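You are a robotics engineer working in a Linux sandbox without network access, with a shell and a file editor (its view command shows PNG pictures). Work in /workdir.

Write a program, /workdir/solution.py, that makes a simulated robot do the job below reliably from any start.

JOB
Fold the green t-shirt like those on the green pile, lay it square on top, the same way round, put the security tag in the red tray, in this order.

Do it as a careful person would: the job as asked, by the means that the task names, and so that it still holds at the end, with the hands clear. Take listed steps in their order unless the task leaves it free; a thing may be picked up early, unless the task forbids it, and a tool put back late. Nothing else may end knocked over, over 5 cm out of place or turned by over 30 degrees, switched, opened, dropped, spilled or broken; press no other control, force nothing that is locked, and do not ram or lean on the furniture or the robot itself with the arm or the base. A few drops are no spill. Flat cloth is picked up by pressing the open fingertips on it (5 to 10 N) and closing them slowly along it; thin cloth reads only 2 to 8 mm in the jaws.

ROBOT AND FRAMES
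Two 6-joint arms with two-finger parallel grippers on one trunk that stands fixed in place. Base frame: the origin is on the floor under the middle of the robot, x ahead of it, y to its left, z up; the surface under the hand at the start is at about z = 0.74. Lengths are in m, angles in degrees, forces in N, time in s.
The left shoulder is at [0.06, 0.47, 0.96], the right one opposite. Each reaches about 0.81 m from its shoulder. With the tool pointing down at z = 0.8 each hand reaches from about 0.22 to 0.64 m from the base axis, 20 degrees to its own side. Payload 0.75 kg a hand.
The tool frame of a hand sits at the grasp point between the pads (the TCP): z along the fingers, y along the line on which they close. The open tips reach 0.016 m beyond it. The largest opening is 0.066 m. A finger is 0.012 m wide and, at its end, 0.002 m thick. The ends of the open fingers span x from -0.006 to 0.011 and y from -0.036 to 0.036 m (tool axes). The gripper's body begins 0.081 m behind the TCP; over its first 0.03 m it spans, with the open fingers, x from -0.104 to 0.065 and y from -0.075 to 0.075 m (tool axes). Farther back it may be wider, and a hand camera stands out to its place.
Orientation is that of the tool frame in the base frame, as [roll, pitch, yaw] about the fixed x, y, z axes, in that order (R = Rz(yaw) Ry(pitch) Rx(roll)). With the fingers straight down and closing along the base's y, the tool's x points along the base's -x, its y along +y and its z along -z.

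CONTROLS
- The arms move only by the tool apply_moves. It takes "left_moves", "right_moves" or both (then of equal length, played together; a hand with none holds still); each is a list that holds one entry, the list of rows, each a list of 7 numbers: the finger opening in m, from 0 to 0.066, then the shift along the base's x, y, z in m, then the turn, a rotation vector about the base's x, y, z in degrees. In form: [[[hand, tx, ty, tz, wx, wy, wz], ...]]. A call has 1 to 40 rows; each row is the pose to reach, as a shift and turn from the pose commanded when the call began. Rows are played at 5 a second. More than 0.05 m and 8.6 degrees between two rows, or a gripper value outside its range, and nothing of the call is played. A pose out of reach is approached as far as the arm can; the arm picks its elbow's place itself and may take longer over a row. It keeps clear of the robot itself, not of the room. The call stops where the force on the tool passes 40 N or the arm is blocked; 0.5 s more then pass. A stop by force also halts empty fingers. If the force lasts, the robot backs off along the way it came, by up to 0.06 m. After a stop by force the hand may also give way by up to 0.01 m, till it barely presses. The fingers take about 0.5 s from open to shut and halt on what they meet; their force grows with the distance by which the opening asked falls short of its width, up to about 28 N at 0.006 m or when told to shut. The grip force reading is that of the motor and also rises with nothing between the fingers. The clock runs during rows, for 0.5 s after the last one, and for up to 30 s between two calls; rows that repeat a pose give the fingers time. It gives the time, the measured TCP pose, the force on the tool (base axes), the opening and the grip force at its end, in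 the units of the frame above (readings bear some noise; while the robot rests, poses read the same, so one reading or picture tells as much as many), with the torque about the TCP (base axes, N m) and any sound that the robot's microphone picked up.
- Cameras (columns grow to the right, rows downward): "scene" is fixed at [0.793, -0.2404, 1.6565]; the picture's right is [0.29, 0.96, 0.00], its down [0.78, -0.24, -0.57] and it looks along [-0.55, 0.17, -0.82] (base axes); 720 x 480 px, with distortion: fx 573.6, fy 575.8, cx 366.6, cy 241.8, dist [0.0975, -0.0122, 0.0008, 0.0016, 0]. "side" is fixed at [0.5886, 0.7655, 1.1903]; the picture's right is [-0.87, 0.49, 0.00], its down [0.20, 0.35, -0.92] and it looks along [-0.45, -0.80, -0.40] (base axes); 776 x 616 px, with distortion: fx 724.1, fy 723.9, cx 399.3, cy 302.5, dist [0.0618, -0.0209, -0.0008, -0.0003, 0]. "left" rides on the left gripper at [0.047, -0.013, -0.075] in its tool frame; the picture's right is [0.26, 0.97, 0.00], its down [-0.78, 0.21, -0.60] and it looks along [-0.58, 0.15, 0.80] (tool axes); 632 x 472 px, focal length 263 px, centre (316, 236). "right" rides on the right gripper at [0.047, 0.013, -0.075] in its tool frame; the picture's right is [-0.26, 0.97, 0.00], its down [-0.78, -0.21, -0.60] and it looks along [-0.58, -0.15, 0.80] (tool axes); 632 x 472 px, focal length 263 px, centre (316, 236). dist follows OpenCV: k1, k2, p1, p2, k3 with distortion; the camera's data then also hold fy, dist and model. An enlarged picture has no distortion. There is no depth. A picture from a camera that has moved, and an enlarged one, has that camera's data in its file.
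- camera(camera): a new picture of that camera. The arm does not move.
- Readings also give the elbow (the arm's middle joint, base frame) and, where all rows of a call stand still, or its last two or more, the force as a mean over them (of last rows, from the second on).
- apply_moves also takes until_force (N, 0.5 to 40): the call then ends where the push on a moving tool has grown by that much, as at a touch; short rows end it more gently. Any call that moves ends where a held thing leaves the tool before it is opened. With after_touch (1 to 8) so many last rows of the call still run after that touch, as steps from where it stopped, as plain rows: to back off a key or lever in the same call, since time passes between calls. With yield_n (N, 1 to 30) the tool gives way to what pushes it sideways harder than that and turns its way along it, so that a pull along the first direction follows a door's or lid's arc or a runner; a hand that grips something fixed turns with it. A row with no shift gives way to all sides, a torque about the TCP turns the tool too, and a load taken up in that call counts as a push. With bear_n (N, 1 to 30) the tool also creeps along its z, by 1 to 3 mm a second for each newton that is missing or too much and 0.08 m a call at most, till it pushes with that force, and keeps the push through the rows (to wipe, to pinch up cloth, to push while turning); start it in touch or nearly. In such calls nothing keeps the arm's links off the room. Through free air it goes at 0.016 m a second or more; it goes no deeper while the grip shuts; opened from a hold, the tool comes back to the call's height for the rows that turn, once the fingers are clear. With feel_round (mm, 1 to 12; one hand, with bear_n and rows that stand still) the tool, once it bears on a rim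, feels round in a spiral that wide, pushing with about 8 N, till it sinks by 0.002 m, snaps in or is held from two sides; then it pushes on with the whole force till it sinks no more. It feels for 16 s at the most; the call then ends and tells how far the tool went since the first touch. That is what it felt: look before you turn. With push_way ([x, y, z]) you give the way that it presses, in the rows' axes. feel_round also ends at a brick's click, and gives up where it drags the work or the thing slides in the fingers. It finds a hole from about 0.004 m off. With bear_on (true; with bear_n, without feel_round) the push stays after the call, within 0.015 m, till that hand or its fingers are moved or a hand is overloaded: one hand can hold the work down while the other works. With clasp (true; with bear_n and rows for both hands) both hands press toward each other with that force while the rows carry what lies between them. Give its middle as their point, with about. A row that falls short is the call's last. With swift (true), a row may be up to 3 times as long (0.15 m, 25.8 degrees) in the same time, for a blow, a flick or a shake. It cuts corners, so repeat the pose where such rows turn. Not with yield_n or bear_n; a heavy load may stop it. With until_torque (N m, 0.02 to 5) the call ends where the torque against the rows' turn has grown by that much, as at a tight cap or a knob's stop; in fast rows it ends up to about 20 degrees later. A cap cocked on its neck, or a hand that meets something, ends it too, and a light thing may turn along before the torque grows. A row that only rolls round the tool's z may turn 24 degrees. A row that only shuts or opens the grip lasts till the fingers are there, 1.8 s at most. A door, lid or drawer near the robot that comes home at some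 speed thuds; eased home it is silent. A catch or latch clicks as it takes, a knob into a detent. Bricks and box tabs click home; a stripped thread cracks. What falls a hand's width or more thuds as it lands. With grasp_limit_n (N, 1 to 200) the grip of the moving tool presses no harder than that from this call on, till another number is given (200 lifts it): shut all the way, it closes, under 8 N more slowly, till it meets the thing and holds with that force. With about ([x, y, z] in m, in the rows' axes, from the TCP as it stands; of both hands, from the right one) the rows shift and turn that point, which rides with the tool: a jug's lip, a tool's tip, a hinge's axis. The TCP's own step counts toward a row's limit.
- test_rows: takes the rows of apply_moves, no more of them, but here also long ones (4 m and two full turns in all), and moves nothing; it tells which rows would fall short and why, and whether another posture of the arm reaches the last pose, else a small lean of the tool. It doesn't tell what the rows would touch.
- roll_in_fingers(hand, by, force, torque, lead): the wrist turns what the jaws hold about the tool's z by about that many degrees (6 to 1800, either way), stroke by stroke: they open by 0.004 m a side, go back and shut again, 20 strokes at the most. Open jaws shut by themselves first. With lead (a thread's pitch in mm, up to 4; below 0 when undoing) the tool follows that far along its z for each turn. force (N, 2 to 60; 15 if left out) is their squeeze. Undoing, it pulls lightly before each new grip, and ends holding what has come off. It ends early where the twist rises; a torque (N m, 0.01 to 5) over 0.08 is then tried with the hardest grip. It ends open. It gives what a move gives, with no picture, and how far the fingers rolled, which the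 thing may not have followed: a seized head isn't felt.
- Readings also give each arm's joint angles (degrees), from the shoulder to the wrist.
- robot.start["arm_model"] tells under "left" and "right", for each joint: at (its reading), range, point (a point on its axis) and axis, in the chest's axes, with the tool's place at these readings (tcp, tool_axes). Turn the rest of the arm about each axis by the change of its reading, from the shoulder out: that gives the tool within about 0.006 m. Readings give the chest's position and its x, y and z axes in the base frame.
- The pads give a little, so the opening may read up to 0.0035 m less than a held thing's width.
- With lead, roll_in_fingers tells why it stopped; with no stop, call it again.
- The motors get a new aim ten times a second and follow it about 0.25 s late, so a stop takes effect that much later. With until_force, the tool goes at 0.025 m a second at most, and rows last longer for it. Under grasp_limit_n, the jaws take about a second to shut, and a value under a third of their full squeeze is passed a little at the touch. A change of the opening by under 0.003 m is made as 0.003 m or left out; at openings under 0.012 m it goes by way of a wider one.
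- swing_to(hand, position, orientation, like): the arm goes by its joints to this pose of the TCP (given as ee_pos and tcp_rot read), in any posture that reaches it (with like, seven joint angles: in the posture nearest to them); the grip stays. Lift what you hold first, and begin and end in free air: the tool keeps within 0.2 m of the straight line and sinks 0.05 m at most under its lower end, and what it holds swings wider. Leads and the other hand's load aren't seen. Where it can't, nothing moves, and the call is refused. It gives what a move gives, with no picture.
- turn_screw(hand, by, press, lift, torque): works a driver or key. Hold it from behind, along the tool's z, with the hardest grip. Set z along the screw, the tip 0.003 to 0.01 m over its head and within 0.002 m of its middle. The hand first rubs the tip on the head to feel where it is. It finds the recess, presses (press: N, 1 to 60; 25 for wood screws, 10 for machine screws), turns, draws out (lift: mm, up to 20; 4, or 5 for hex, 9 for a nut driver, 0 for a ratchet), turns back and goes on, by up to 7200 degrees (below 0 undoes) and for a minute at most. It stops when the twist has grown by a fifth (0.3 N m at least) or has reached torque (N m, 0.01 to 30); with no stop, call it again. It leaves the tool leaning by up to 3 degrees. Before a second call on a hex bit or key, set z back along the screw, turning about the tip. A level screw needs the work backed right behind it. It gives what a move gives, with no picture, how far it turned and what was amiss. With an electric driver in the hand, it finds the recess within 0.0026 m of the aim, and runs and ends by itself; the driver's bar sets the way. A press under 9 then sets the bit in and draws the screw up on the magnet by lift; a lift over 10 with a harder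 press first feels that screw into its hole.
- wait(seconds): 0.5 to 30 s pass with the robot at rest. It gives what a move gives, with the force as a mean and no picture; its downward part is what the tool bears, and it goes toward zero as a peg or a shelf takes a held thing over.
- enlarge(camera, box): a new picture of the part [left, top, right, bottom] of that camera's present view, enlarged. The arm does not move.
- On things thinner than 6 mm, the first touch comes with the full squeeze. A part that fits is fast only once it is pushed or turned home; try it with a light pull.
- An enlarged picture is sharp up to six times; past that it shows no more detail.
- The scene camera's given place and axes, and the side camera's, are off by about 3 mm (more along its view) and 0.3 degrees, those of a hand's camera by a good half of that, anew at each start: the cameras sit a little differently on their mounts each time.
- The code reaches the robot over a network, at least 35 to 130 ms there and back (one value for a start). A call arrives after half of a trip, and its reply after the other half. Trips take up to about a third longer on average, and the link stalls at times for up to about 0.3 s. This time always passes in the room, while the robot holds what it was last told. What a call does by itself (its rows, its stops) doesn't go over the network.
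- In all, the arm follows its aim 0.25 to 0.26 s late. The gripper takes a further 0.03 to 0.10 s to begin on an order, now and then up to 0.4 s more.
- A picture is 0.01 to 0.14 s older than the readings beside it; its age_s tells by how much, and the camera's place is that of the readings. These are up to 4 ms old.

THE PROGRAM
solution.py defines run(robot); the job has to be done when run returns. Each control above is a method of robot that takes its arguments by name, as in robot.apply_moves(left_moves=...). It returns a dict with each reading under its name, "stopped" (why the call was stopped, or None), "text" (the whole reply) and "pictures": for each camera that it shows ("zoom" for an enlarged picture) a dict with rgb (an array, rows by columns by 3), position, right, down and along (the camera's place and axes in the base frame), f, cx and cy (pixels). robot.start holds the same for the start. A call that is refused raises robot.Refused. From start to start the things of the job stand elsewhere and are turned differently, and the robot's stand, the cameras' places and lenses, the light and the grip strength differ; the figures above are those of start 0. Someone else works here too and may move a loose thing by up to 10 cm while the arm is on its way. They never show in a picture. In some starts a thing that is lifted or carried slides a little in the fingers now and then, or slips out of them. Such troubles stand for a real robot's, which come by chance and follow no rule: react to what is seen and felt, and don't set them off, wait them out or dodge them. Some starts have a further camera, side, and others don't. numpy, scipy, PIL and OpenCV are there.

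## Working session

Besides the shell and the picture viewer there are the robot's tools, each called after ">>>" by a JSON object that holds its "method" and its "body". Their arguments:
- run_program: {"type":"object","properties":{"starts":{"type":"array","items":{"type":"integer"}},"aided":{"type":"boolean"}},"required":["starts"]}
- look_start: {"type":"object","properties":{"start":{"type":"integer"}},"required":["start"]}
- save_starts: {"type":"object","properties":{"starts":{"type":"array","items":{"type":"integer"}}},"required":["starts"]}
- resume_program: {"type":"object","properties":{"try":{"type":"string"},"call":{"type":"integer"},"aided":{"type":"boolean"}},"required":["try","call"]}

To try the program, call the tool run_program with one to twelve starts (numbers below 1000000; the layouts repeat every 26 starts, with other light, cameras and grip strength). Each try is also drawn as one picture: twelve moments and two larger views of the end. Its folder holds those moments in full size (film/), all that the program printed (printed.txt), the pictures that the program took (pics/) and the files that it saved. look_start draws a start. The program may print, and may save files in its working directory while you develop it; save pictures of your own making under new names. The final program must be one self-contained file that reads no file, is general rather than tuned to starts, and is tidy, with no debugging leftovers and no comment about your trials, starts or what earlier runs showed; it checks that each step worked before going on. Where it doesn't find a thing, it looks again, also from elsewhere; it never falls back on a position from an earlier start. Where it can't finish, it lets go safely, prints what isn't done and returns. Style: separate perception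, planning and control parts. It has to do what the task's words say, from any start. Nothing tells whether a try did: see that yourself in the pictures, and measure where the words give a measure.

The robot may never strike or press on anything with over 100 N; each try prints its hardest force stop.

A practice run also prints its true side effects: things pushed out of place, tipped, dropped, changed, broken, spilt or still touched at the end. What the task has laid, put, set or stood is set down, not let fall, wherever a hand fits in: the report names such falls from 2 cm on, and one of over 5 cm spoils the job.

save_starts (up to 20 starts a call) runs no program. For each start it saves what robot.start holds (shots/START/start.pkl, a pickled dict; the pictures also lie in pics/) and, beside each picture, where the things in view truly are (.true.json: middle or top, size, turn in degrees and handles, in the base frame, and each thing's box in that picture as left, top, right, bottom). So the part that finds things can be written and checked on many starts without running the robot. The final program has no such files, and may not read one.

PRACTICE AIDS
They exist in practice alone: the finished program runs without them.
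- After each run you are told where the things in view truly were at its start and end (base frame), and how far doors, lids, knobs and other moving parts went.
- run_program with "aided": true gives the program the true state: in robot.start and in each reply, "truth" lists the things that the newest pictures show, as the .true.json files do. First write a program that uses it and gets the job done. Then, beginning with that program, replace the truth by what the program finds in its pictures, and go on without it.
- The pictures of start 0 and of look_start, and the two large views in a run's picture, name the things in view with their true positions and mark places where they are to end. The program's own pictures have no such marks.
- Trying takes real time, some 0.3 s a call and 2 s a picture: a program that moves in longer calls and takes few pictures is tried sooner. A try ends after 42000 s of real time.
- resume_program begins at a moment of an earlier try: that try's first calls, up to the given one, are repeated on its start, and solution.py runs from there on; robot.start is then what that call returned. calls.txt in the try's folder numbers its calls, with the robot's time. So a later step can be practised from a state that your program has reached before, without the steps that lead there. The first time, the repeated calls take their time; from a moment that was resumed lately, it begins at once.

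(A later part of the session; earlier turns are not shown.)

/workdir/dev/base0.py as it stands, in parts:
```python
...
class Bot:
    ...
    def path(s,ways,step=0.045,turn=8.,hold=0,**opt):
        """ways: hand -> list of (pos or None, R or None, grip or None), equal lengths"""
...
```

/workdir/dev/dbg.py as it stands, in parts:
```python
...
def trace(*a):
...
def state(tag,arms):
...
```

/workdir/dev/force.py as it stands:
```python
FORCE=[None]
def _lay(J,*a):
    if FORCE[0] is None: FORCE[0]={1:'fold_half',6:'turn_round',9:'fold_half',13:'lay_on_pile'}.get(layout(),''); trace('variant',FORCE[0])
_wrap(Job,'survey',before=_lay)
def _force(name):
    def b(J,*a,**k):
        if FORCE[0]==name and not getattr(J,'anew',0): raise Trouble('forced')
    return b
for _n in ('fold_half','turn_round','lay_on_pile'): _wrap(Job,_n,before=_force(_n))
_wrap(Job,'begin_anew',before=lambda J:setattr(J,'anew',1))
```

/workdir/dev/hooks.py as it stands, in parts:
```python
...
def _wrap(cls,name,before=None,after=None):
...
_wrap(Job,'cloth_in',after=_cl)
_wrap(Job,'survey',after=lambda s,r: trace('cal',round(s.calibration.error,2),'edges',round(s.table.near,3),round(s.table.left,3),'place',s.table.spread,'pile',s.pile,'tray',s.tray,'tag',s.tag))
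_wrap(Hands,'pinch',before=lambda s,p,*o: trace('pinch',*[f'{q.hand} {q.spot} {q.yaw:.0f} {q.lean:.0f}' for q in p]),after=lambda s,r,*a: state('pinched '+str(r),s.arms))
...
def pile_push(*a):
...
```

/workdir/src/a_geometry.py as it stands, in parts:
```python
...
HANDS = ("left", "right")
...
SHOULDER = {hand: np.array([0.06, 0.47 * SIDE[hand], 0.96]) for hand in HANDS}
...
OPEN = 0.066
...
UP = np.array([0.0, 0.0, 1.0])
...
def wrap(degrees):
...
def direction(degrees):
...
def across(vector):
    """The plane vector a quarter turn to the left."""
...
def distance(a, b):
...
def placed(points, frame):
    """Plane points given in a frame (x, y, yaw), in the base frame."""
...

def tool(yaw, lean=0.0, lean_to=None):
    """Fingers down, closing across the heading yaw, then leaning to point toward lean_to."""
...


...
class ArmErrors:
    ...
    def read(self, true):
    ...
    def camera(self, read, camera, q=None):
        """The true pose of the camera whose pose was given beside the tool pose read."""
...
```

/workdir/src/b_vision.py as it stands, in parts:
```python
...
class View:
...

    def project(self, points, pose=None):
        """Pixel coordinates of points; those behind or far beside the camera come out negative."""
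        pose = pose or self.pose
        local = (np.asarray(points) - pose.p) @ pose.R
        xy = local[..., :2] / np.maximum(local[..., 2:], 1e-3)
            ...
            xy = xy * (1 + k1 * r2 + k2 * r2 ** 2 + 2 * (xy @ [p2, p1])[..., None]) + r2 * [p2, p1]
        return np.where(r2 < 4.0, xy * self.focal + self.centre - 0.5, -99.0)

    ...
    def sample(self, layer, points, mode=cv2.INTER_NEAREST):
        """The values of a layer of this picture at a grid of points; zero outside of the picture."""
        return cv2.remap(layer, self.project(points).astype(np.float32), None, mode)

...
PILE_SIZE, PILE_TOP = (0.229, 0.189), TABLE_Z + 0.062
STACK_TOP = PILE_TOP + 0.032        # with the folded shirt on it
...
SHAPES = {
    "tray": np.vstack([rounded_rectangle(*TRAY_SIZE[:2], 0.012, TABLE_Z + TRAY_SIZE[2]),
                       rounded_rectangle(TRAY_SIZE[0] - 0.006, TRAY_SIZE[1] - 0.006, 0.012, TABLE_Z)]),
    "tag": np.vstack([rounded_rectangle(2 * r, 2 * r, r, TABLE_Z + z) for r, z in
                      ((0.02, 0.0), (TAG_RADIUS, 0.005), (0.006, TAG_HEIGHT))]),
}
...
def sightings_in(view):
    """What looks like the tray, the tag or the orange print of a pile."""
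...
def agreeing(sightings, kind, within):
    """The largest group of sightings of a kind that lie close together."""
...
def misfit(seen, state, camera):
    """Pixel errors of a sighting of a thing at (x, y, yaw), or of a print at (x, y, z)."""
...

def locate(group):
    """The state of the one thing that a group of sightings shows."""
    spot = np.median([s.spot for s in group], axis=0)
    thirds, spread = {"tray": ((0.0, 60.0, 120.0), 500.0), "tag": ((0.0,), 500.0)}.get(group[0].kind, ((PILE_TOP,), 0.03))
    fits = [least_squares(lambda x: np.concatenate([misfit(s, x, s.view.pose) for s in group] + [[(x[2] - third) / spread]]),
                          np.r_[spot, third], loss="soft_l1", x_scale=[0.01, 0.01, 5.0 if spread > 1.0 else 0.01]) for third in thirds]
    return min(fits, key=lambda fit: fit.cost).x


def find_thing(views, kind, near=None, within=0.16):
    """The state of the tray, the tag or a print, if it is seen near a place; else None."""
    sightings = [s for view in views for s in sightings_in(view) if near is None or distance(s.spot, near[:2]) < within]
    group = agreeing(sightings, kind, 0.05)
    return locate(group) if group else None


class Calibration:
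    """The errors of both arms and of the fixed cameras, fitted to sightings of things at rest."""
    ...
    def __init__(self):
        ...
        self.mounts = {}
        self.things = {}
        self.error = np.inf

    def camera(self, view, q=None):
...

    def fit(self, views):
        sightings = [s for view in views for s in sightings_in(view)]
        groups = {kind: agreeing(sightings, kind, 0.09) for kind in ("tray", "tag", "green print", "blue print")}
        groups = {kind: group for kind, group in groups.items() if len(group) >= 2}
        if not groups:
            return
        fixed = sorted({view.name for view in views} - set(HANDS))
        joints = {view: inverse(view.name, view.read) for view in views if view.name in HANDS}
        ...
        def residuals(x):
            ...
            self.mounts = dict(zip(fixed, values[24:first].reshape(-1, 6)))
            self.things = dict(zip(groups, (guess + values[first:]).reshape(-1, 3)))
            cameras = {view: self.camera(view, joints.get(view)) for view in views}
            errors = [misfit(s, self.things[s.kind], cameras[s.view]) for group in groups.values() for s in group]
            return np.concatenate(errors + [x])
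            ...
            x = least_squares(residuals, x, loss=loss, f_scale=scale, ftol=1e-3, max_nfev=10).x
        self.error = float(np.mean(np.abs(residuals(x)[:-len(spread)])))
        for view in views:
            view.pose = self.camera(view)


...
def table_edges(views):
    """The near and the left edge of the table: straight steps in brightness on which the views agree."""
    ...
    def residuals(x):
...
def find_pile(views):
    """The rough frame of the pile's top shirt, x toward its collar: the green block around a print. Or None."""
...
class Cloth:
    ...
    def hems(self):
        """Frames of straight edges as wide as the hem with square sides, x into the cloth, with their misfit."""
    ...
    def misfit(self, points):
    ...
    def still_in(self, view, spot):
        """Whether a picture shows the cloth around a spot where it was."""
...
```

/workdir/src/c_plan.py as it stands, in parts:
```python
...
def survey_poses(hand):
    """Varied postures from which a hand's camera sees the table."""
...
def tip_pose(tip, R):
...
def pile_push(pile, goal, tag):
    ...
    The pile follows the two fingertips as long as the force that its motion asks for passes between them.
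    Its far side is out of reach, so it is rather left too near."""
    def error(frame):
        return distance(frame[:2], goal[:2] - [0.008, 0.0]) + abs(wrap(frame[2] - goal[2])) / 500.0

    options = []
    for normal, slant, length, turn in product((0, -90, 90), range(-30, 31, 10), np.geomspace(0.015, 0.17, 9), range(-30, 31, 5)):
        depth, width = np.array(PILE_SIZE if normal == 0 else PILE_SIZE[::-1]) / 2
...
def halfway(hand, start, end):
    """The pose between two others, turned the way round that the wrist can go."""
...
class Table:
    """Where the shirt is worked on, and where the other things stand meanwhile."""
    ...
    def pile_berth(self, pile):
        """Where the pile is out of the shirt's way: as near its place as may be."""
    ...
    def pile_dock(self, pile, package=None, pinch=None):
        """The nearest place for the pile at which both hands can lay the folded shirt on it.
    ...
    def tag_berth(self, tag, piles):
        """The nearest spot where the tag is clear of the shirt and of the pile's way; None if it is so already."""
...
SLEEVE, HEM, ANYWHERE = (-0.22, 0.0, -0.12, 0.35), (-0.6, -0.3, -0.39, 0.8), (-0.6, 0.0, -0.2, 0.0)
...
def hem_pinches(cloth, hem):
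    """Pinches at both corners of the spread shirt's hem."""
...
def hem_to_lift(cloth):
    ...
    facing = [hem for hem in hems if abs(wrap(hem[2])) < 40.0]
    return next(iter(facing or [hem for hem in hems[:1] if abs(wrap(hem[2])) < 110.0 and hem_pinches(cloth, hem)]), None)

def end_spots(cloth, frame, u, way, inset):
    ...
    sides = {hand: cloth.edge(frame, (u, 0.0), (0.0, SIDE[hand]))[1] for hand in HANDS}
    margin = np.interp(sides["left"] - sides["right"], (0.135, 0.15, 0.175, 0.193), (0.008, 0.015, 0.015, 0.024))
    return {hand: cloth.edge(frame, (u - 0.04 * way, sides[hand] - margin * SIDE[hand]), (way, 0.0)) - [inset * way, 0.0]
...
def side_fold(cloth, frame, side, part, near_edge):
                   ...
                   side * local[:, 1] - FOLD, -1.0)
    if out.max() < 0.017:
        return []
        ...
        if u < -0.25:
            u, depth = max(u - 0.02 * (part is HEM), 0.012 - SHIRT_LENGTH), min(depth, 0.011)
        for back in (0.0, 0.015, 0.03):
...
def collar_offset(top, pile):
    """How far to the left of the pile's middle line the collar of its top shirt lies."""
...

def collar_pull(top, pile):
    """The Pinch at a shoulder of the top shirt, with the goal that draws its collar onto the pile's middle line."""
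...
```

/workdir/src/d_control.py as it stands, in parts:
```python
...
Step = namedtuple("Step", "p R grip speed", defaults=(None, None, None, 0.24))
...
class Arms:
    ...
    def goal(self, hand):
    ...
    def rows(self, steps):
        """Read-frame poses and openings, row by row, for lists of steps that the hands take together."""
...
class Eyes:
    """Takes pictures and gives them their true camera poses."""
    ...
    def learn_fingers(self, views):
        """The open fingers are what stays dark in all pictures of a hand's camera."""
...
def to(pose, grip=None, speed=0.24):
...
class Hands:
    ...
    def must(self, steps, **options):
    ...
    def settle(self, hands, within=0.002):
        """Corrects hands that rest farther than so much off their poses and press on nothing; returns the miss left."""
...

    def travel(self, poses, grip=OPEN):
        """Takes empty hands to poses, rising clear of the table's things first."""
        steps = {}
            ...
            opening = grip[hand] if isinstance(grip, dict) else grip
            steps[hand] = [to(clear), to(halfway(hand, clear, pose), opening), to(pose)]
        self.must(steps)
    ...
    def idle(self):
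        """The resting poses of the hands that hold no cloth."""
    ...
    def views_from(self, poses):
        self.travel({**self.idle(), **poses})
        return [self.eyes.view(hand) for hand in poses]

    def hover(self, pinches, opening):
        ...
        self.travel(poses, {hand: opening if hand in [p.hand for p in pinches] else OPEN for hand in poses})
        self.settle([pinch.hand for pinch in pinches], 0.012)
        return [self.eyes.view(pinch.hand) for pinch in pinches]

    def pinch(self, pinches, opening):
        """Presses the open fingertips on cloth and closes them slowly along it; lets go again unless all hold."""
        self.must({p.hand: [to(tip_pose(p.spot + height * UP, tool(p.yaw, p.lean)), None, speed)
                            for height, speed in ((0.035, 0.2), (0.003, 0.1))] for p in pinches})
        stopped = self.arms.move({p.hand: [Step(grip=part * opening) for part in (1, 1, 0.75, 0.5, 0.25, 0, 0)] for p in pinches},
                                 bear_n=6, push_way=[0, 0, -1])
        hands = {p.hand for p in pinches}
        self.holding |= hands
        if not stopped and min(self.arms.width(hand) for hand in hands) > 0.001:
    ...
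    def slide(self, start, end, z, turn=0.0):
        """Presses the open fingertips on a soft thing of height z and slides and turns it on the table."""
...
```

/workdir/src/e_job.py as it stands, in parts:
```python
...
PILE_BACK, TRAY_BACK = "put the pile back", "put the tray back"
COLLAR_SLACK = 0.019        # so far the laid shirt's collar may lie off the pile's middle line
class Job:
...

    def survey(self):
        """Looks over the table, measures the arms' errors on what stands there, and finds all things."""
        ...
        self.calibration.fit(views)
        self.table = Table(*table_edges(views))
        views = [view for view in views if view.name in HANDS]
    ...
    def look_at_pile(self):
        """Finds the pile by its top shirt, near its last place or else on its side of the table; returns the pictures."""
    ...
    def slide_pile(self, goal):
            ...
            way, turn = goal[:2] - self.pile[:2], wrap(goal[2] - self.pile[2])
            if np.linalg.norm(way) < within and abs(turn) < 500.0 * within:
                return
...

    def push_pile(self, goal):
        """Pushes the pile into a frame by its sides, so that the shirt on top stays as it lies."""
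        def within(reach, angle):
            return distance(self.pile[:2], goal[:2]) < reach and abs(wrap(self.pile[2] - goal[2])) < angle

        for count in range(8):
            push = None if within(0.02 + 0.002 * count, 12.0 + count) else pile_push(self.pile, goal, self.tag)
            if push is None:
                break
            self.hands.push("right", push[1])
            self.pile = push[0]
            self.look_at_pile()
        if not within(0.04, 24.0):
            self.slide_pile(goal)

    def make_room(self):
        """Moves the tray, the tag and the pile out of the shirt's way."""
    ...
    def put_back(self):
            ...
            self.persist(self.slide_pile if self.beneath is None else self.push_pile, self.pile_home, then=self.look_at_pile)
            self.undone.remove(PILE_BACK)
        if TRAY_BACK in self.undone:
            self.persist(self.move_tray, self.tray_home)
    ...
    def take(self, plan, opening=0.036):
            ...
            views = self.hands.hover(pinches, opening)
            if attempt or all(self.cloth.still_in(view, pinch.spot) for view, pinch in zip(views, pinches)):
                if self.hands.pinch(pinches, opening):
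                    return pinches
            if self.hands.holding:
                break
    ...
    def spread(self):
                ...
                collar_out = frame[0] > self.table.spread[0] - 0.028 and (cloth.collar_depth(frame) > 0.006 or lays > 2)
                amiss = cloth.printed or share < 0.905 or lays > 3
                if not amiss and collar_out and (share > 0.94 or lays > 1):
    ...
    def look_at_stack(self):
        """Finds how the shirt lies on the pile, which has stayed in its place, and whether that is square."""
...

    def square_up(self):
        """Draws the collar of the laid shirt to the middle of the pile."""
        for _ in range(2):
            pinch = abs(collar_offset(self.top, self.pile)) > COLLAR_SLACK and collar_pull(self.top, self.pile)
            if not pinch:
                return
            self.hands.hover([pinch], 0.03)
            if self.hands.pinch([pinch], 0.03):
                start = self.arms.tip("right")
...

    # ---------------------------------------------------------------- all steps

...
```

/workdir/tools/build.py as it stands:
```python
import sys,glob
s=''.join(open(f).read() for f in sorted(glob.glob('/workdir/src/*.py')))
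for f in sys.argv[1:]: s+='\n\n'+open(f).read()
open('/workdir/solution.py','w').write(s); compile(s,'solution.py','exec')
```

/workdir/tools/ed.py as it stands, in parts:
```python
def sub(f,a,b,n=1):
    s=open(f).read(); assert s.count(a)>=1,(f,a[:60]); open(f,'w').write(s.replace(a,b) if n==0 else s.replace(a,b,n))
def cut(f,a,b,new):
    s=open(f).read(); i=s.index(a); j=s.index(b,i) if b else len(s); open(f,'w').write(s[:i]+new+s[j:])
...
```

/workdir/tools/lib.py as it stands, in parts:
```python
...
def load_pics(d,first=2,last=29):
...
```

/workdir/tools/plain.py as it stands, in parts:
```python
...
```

View /workdir/view/a.png

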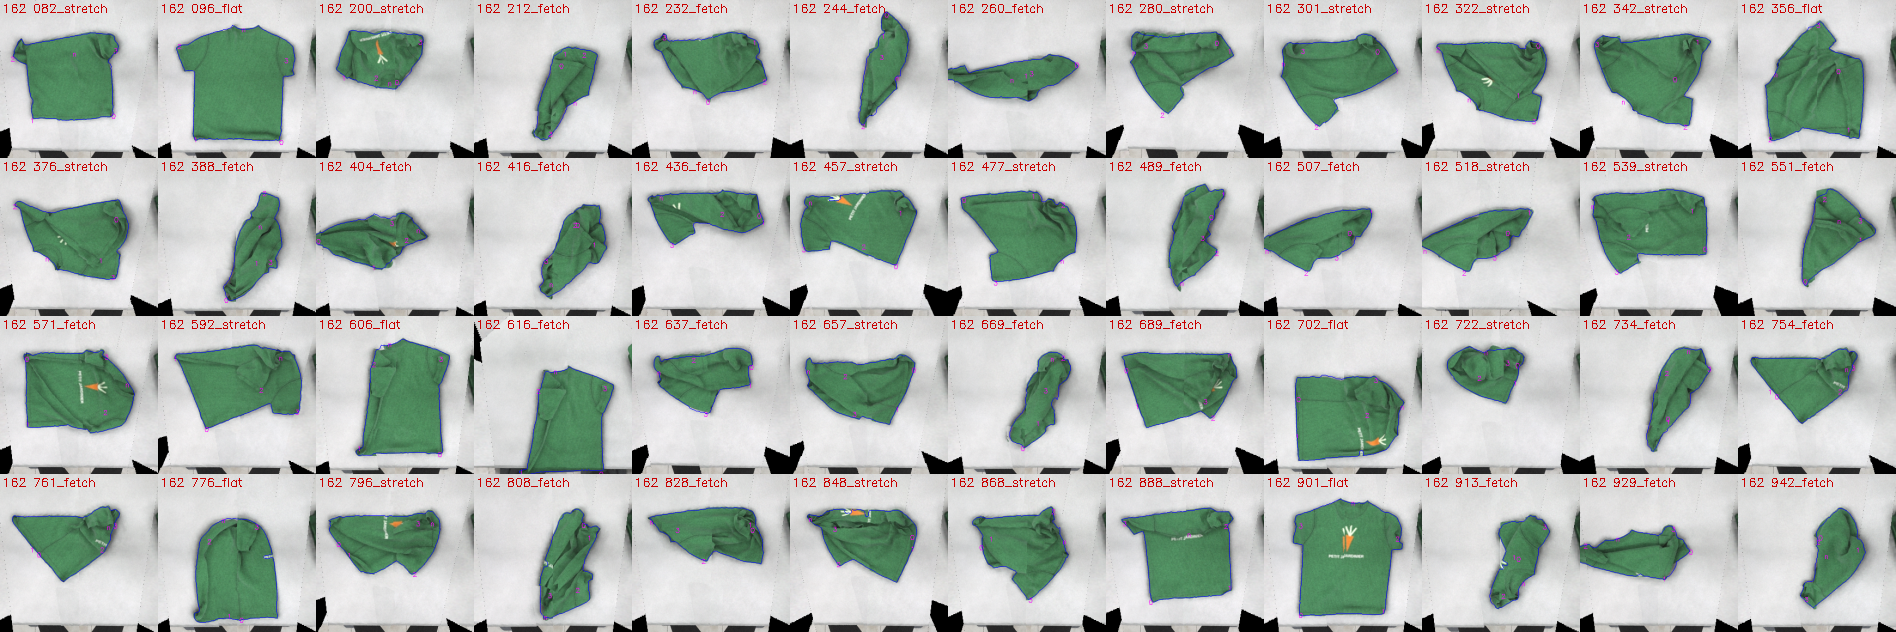

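```bash
cd /workdir && cp -r src old/src026 && cat > /tmp/e4.py <<'EOF'
exec(open('/workdir/tools/ed.py').read())
cut(V,'def locate(group):','def find_thing(','''def locate(group):
    """The state of the one thing that a group of sightings shows."""
    def errors(state):
        return np.concatenate([misfit(seen, state, seen.view.pose) for seen in group])

    def fit(third):
        return least_squares(lambda x: np.r_[errors(x), (x[2] - third) / spread], np.r_[spot, third],
                             loss="soft_l1", x_scale=[0.01, 0.01, scale])

    spot, kind = np.median([seen.spot for seen in group], axis=0), group[0].kind
    spread, scale = (500.0, 5.0) if kind in SHAPES else (0.03, 0.01)
    thirds = {"tray": np.arange(0.0, 180.0, 22.5), "tag": [0.0]}.get(kind, [PILE_TOP])
    return min(map(fit, thirds), key=lambda result: result.cost).x


''')
sub(V,'''        self.things = {}
        self.error = np.inf
''','')
sub(V,'''    def fit(self, views):
        sightings''','''    def fit(self, views):
        """Fits the errors and corrects the views' poses; returns the mean error left, in pixels."""
        sightings''')
sub(V,'''        if not groups:
            return
''','''        if not groups:
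            return np.inf
''')
sub(V,'            self.things = dict(zip','            things = dict(zip')
sub(V,'misfit(s, self.things[s.kind]','misfit(s, things[s.kind]')
sub(V,'''        self.error = float(np.mean(np.abs(residuals(x)[:-len(spread)])))
        for view in views:
            view.pose = self.camera(view)
''','''        error = np.abs(residuals(x)[:-len(spread)]).mean()
        for view in views:
            view.pose = self.camera(view)
        return error
''')
cut(J,'    def survey(self):','        self.table = Table(*table_edges(views))','''    def calibrate(self):
        """Looks over the table and measures the arms' errors on what stands there; returns the pictures.

        It is done again if the pictures disagree, as when a thing is moved meanwhile."""
        for _ in range(3):
            views = []
            for index, poses in enumerate(zip(*(survey_poses(hand) for hand in HANDS))):
                views += self.hands.views_from(dict(zip(HANDS, poses)))
                views += [self.eyes.view(name) for name in self.eyes.fixed if index == 3]
            self.eyes.learn_fingers(views)
            self.calibration.fit(views)
            self.pile = find_pile([view for view in views if view.name in HANDS])
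            views += self.look_at_pile()
            if self.calibration.fit(views) < 1.5:
                break
        return views

    def survey(self):
        """Finds the table's edges and all things on it."""
        views = self.calibrate()
''')
# control
sub(C,'''        self.travel({**self.idle(), **poses})
        return [self.eyes.view(hand) for hand in poses]''','''        self.travel({**self.idle(), **poses}, rest=1)
        return [self.eyes.view(hand) for hand in poses]''')
sub(C,'''    def travel(self, poses, grip=OPEN):
        """Takes empty hands to poses, rising clear of the table's things first."""''','''    def travel(self, poses, grip=OPEN, rest=0):
        """Takes empty hands to poses, rising clear of the table's things first, and rests there for some rows."""''')
sub(C,'to(halfway(hand, clear, pose), opening), to(pose)]','to(halfway(hand, clear, pose), opening), to(pose)] + [Step()] * rest')
sub(C,'''        self.settle([pinch.hand for pinch in pinches], 0.012)
        return''','''        return''')
sub(C,'''        self.must({p.hand: [to(tip_pose(p.spot + height * UP, tool(p.yaw, p.lean)), None, speed)
                            for height, speed in ((0.035, 0.2), (0.003, 0.1))] for p in pinches})
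''','''        def descent(height, speed):
            return {p.hand: [to(tip_pose(p.spot + height * UP, tool(p.yaw, p.lean)), None, speed)] for p in pinches}

        hands = {p.hand for p in pinches}
        self.must(descent(0.035, 0.17))
        self.settle(sorted(hands), 0.012)
        self.must(descent(0.004, 0.08))
''')
sub(C,'''        hands = {p.hand for p in pinches}
        self.holding |= hands''','''        self.holding |= hands''')
sub(J,'''            if attempt or all(self.cloth.still_in(view, pinch.spot) for view, pinch in zip(views, pinches)):
                if self.hands.pinch(pinches, opening):
                    return pinches
''','''            there = attempt or self.hands.holding or all(map(self.cloth.still_in, views, [pinch.spot for pinch in pinches]))
            if there and self.hands.pinch(pinches, opening):
                return pinches
''')
sub(J,'amiss = cloth.printed or share < 0.905 or lays > 3','amiss = cloth.printed or share < (0.905 if lays > 1 else 0.7) or lays > 3')
sub(P,'''    return next(iter(facing or [hem for hem in hems[:1] if abs(wrap(hem[2])) < 110.0 and hem_pinches(cloth, hem)]), None)''',
'''    aside = [hem for hem in hems if cloth.area > 0.09 and abs(wrap(hem[2])) < 110.0 and not facing and hem_pinches(cloth, hem)]
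    return next(iter(facing + aside), None)''')
# folds
sub(P,'if out.max() < 0.017:','if out.max() < (0.005 if part is HEM else 0.017):')
sub(P,'min(depth, 0.011)','min(depth, max(0.011, 0.14 - side * v))')
sub(P,'(0.135, 0.15, 0.175, 0.193), (0.008, 0.015, 0.015, 0.024)','(0.115, 0.141, 0.175, 0.193), (0.004, 0.017, 0.017, 0.024)')
# pushes
sub(P,'''    Its far side is out of reach, so it is rather left too near."""
    def error(frame):
        return distance(frame[:2], goal[:2] - [0.008, 0.0]) + abs(wrap(frame[2] - goal[2])) / 500.0
''','''    Its far side is out of reach, so it is rather left too near; and too far right, where its left side is."""
    def error(frame):
        ahead, left = frame[:2] - goal[:2] + [0.008, 0.0]
        weight = np.interp(distance(frame[:2] + [0.0, 0.125], SHOULDER["right"][:2]), (0.62, 0.7), (1.0, 3.0))
        return np.hypot(ahead, max(weight * left, -left)) + abs(wrap(frame[2] - goal[2])) / 600.0
''')
sub(P,'range(-30, 31, 10), np.geomspace','range(-24, 25, 8), np.geomspace')
cut(J,'    def push_pile(self, goal):','    def make_room(self):','''    def push_pile(self, goal):
        """Pushes the pile into a frame by its sides, so that the shirt on top stays as it lies."""
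        for count in range(8):
            if near_to(self.pile, goal, 0.02 + 0.002 * count, 12.0 + count):
                break
            push = pile_push(self.pile, goal, self.tag)
            if push is None:
                break
            self.hands.push("right", push[1])
            self.pile = push[0]
            self.look_at_pile()

''')
sub(J,'''            self.undone.remove(PILE_BACK)
''','''            if near_to(self.pile, self.pile_home, 0.045, 27.0):
                self.undone.remove(PILE_BACK)
''')
sub(J,'''            if np.linalg.norm(way) < within and abs(turn) < 500.0 * within:''','''            if near_to(self.pile, goal, within, 500.0 * within):''')
sub(A,'''def tool(yaw''','''def near_to(frame, other, reach, angle):
    return distance(frame[:2], other[:2]) < reach and abs(wrap(frame[2] - other[2])) < angle


def tool(yaw''')
# squaring by a slide
cut(J,'    def square_up(self):','    # ---------------------------------------------------------------- all steps','''    def square_up(self):
        """Slides the chest of the laid shirt until its collar lies on the pile's middle line."""
        for _ in range(2):
            if abs(collar_offset(self.top, self.pile)) > COLLAR_SLACK:
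                self.hands.slide(*collar_slide(self.top, self.pile), STACK_TOP - 0.01)
                self.look_at_stack()

''')
cut(P,'def collar_pull(top, pile):',None,'''def collar_slide(top, pile):
    """A spot on the chest of the top shirt, and whereto it is slid to bring the collar onto the pile's middle line."""
    spot = placed([0.03, 0.0], top)
    return spot, spot - collar_offset(top, pile) * across(direction(pile[2]))
''')
EOF
python3 /tmp/e4.py && sed -i "s/trace('cal',round(s.calibration.error,2),/trace('cal',round(CALERR[0],2),/" dev/hooks.py && cat >> dev/hooks.py <<'EOF'
CALERR=[0]
_wrap(Calibration,'fit',after=lambda s,r,*a:(CALERR.__setitem__(0,r),trace('calfit',round(r,2))))
_wrap(Hands,'release',before=lambda s,*a,**k:k.get('hands') and state('missed',s.arms))
EOF
python3 tools/pushsim.py | sed 's/ \+/ /g' | cut -c1-130; cat > /tmp/t.py <<'EOF'
exec(open('/workdir/tools/lib.py').read())
import time
views=load_pics('/workdir/runs/026_start176',2,37)
class E: fingers={}
Eyes.learn_fingers(E,views); c=Calibration(); t=time.time(); print(c.fit(views[:-2]),c.fit(views),time.time()-t); t=time.time(); print(find_thing([v for v in views if v.name in HANDS],'tray'),time.time()-t)
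EOF
python3 /tmp/t.py
```

```text
0 [ 0.41 -0.18 13. ] [ 0.51 -0.4 13. ] ['2:7mm 2°', '2:18mm -2°', '2:3mm -5°'] 0.4s
1 [ 0.41 -0.13 0. ] [ 0.6 -0.3 -26. ] ['2:11mm 2°', '102:28mm 4°', '2:15mm 7°'] 0.4s
2 [ 0.41 -0.17 10. ] [ 0.57 -0.53 -16. ] ['3:11mm 2°', '4:14mm -0°', '4:12mm 6°'] 0.8s
3 [ 0.41 -0.18 14. ] [ 0.5 -0.59 14. ] ['3:13mm 1°', '3:6mm 5°', '4:13mm 1°'] 0.7s
5 [ 0.41 -0.13 0. ] [ 0.56 -0.52 -12. ] ['4:17mm 0°', '4:10mm 6°', '3:9mm -11°'] 0.6s
7 [ 0.41 -0.18 14. ] [ 0.5 -0.47 14. ] ['2:14mm -1°', '2:7mm -2°', '3:13mm 3°'] 0.6s
8 [ 0.41 -0.13 0. ] [ 0.54 -0.17 -9. ] ['3:10mm -2°', '2:7mm -1°', '2:17mm -4°'] 0.4s
9 [ 0.41 -0.17 10. ] [ 0.57 -0.5 -19. ] ['3:9mm 1°', '4:8mm 2°', '103:72mm -3°'] 1.4s
10 [ 0.41 -0.2 18.04] [ 0.49 -0.31 18.04] ['1:10mm 1°', '2:14mm -7°', '2:15mm 3°'] 0.4s
11 [ 0.43 -0.18 17. ] [ 0.62 -0.37 17. ] ['2:8mm -3°', '2:16mm -0°', '3:9mm -3°'] 0.6s
12 [ 0.42 -0.19 18. ] [ 0.55 -0.34 18. ] ['1:18mm -3°', '2:5mm 0°', '2:17mm -2°'] 0.4s
13 [ 0.41 -0.13 0. ] [ 0.58 -0.43 -11. ] ['103:31mm -0°', '103:75mm 3°', '3:4mm -1°'] 0.6s
14 [ 0.41 -0.17 11. ] [ 0.55 -0.5 11. ] ['3:8mm -1°', '3:1mm -9°', '4:14mm 1°'] 0.8s
15 [ 0.42 -0.16 10. ] [ 0.59 -0.58 -22. ] ['4:9mm -1°', '4:15mm -3°', '4:6mm 4°'] 0.8s
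16 [ 0.41 -0.13 0. ] [ 0.42 -0.18 -11. ] ['1:10mm -0°', '1:14mm -8°', '1:8mm 1°'] 0.2s
17 [ 0.41 -0.19 15. ] [ 0.59 -0.64 15. ] ['4:10mm -2°', '4:7mm -5°', '4:7mm -6°'] 0.8s
18 [ 0.41 -0.16 7. ] [ 0.39 -0.45 7. ] ['2:14mm -0°', '3:7mm -7°', '3:4mm -2°'] 0.6s
19 [ 0.41 -0.13 0. ] [ 0.57 -0.38 -18.32] ['2:12mm 2°', '2:18mm 3°', '3:18mm 1°'] 0.6s
20 [ 0.41 -0.13 0. ] [ 0.64 -0.2 -9. ] ['3:15mm -2°', '3:9mm 9°', '3:10mm 6°'] 0.7s
21 [ 0.41 -0.13 0. ] [ 0.57 -0.39 -25. ] ['2:19mm -1°', '3:1mm 5°', '3:11mm -4°'] 0.6s
22 [ 0.41 -0.13 0. ] [ 0.58 -0.39 -5. ] ['3:5mm 0°', '3:17mm -6°', '4:4mm -4°'] 0.8s
23 [ 0.41 -0.17 10. ] [ 0.54 -0.5 -8. ] ['3:6mm 2°', '4:20mm -7°', '3:11mm -2°'] 0.6s
24 [ 0.41 -0.24 31.97] [ 0.45 -0.37 31.97] ['1:18mm -1°', '2:13mm 6°', '1:15mm -1°'] 0.2s
25 [ 0.41 -0.13 0. ] [ 0.52 -0.43 -30. ] ['2:18mm -3°', '2:20mm -5°', '3:13mm -4°'] 0.6s
5.125687935433205 5.608420399251624 6.5152506828308105
[ 0.383  0.383 70.368] 1.0657784938812256
```

```bash
cd /workdir && cat >> /tmp/t.py <<'EOF'
g=agreeing([s for v in views for s in sightings_in(v)],'tray',0.09)
for s in g: print(s.view.n,s.view.name,s.spot,s.free.sum(),np.abs(misfit(s,np.array([0.378,0.382,-30]),s.view.pose)).max().round(1))
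g=[s for s in g if s.view.name in HANDS]
print([round(np.abs(np.concatenate([misfit(s,np.array([0.378,0.382,a]),s.view.pose) for s in g])).sum()) for a in range(0,180,15)])
EOF
python3 /tmp/t.py
```

```text
5.125687935433205 5.608420399251624 6.6016130447387695
[ 0.383  0.383 70.368] 1.0779674053192139
2 left [0.374 0.385] 12 1.7
3 right [0.412 0.372] 5 2.8
6 right [0.374 0.379] 12 2.1
9 left [0.375 0.381] 12 1.2
14 scene [0.377 0.385] 12 1.6
15 side [0.379 0.391] 12 2.9
24 left [0.413 0.366] 5 444.3
29 right [0.38  0.381] 12 1.8
32 right [0.381 0.375] 12 1.7
[1500, 1512, 1509, 1507, 1544, 285, 1579, 1581, 1535, 1446, 1374, 1438]
```

```bash
cd /workdir && grep -n "\.project(" src/*.py | cut -c1-150; cat > /tmp/e5.py <<'EOF'
exec(open('/workdir/tools/ed.py').read())
sub(V,'''    def project(self, points, pose=None):
        """Pixel coordinates of points; those behind or far beside the camera come out negative."""
        pose = pose or self.pose
''','''    def project(self, points, pose, widest=np.inf):
        """Pixel coordinates of points; those beyond a tangent off the camera's axis come out negative."""
''')
sub(V,'np.where(r2 < 4.0,','np.where(r2 < widest ** 2,')
sub(V,'self.project(points).astype','self.project(points, self.pose, 2.0).astype')
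sub(V,'np.arange(0.0, 180.0, 22.5)','np.arange(0.0, 180.0, 45.0)')
EOF
python3 /tmp/e5.py; grep -n "\.project(" dev/top.py dev/dbg.py dev/hooks.py tools/mock.py tools/lib.py | cut -c1-170; python3 /tmp/t.py | head -2; cat > tools/pushsim.py <<'EOF'
exec(open('/workdir/tools/plain.py').read())
import sys
rng=np.random.default_rng(1); N=[];E=[]
for k,(near,left,home,tray,tag) in sorted(L.items()):
    T=Table(near,left); aside=T.pile_berth(home); dock=T.pile_dock(aside); b=T.tag_berth(tag,[home,aside,dock]); t=tag if b is None else np.r_[b,0]
    for trial in range(int(sys.argv[1])):
        pile=(dock if trial%2 else np.array([dock[0],-0.17,max(dock[2],10)]))+np.r_[rng.normal(0,0.006,2),rng.normal(0,3)]; n=0; path=[pile]
        for c in range(8):
            if near_to(pile,home,0.02+0.002*c,12+c): break
            p=pile_push(pile,home,t)
            if p is None: break
            d=distance(p[0][:2],pile[:2]); pile=p[0]+np.r_[rng.normal(0,0.003+0.07*d,2),rng.normal(-2,2+30*d)]; n+=1; path.append(pile)
        N.append(n); E.append(distance(pile[:2],home[:2]))
        if not near_to(pile,home,0.036,22): print(k,'home',home,'tag',t[:2],*[np.round(p,2) for p in path])
print(len(N),np.mean(N),np.percentile(E,[50,90,99]))
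EOF
python3 tools/pushsim.py 10 | sed 's/ \+/ /g'
```

```text
src/b_vision.py:120:        return cv2.remap(layer, self.project(points).astype(np.float32), None, mode)
src/b_vision.py:262:        return 2.0 * (seen.view.project(state, camera) - seen.pixel)
src/b_vision.py:264:    errors = 0.7 * ((seen.view.project(points, camera) @ RIM.T).max(0) - seen.extents)
0.3294134890462935 0.36275988393742226 5.321732759475708
[  0.381   0.382 149.908] 0.9036602973937988
1 home [ 0.602 -0.305 -26. ] tag [ 0.29 -0.398] [ 0.4 -0.17 13.95] [ 0.48 -0.32 -24.67] [ 0.64 -0.31 -33.23]
13 home [ 0.584 -0.429 -11. ] tag [ 0.265 -0.406] [ 0.41 -0.13 -0.78] [ 0.48 -0.25 -25.77] [ 0.62 -0.41 -12.67]
21 home [ 0.57 -0.387 -25. ] tag [ 0.29 -0.426] [ 0.41 -0.13 -5.91] [ 0.53 -0.24 -37.67] [ 0.6 -0.35 -33.03] [ 0.61 -0.36 -22.22]
240 2.441666666666667 [0.012 0.021 0.032]
```

```bash
cd /workdir && cat > /tmp/e6.py <<'EOF'
exec(open('/workdir/tools/ed.py').read())
sub(P,'''    def error(frame):
        ahead, left = frame[:2] - goal[:2] + [0.008, 0.0]
''','''    def error(frame):
        ahead, left = frame[:2] - goal[:2] + [0.006 + 0.06 * distance(frame[:2], pile[:2]), 0.0]
''')
EOF
python3 /tmp/e6.py; sed -i 's/0.003+0.07\*d/0.003+0.09*d/' tools/pushsim.py; python3 tools/pushsim.py 20 | sed 's/ \+/ /g'
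```

```text
13 home [ 0.584 -0.429 -11. ] tag [ 0.265 -0.406] [ 0.42 -0.14 1.35] [ 0.48 -0.29 -17.89] [ 0.63 -0.38 -13.76] [ 0.64 -0.4 -9.08]
13 home [ 0.584 -0.429 -11. ] tag [ 0.265 -0.406] [ 0.41 -0.16 13.03] [ 0.48 -0.3 -15.02] [ 0.62 -0.37 -9.17] [ 0.63 -0.4 -7.32]
17 home [ 0.587 -0.643 15. ] tag [ 0.314 -0.57 ] [ 0.41 -0.19 17.72] [ 0.45 -0.34 12.07] [ 0.5 -0.48 13.4 ] [ 0.62 -0.63 19.39] [ 0.62 -0.66 8.37]
20 home [ 0.637 -0.198 -9. ] tag [ 0.316 -0.4 ] [ 0.41 -0.17 13.56] [ 0.49 -0.12 -12.83] [ 0.68 -0.22 -3.1 ] [ 0.68 -0.2 -7.49]
25 home [ 0.522 -0.434 -30. ] tag [ 0.29 -0.532] [ 0.42 -0.13 -1.81] [ 0.39 -0.31 -23.75] [ 0.36 -0.42 -27.9 ]
480 2.58125 [0.013 0.023 0.034]
```

```bash
cd /workdir && cat > /tmp/e7.py <<'EOF'
exec(open('/workdir/tools/ed.py').read())
sub(P,'''    Its far side is out of reach, so it is rather left too near; and too far right, where its left side is."""
''','''    Errors count more where they cannot be undone: the hand reaches neither the far side of the pile,
    nor its left side from afar, nor its near side close to the robot's stand."""
''')
sub(P,'''        return np.hypot(ahead, max(weight * left, -left)) + abs(wrap(frame[2] - goal[2])) / 600.0
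''','''        cornered = max(min(0.43, goal[0] - 0.02) - frame[0], 0.0)
        return np.hypot(ahead, max(weight * left, -left)) + 3.0 * cornered + abs(wrap(frame[2] - goal[2])) / 600.0
''')
EOF
python3 /tmp/e7.py; python3 tools/pushsim.py 16 | sed 's/ \+/ /g'; echo 'COLLAR_SLACK=0.005' > dev/force.py; python3 tools/build.py dev/top.py dev/dbg.py dev/hooks.py dev/force.py && (timeout 200 python3 tools/mock.py 20 2>&1 | tail -5; grep "==\|LETGO\|Error\|calfit" /tmp/mock/20/trace.txt | cut -d']' -f2 | tr '\n' ' ')
```

```text
13 home [ 0.584 -0.429 -11. ] tag [ 0.265 -0.406] [ 0.4 -0.13 -2.09] [ 0.45 -0.31 -5.11] [ 0.63 -0.43 -12.04]
21 home [ 0.57 -0.387 -25. ] tag [ 0.29 -0.426] [ 0.41 -0.13 -0.3 ] [ 0.48 -0.31 -13.7 ] [ 0.6 -0.36 -26.47]
384 2.5703125 [0.013 0.022 0.03 ]
reach side left [ 0.59 -0.04  0.86] [(3, -2)]
reach half right [ 0.56 -0.18  1.12] [(3, -3)]
ok 379.2000000000003
 calfit 0.6  calfit 0.58  == tray  == tag  == stretch  == flat  == side  == half  == turn  == drape  == square  == back  == tray  == tag  == tag 
```

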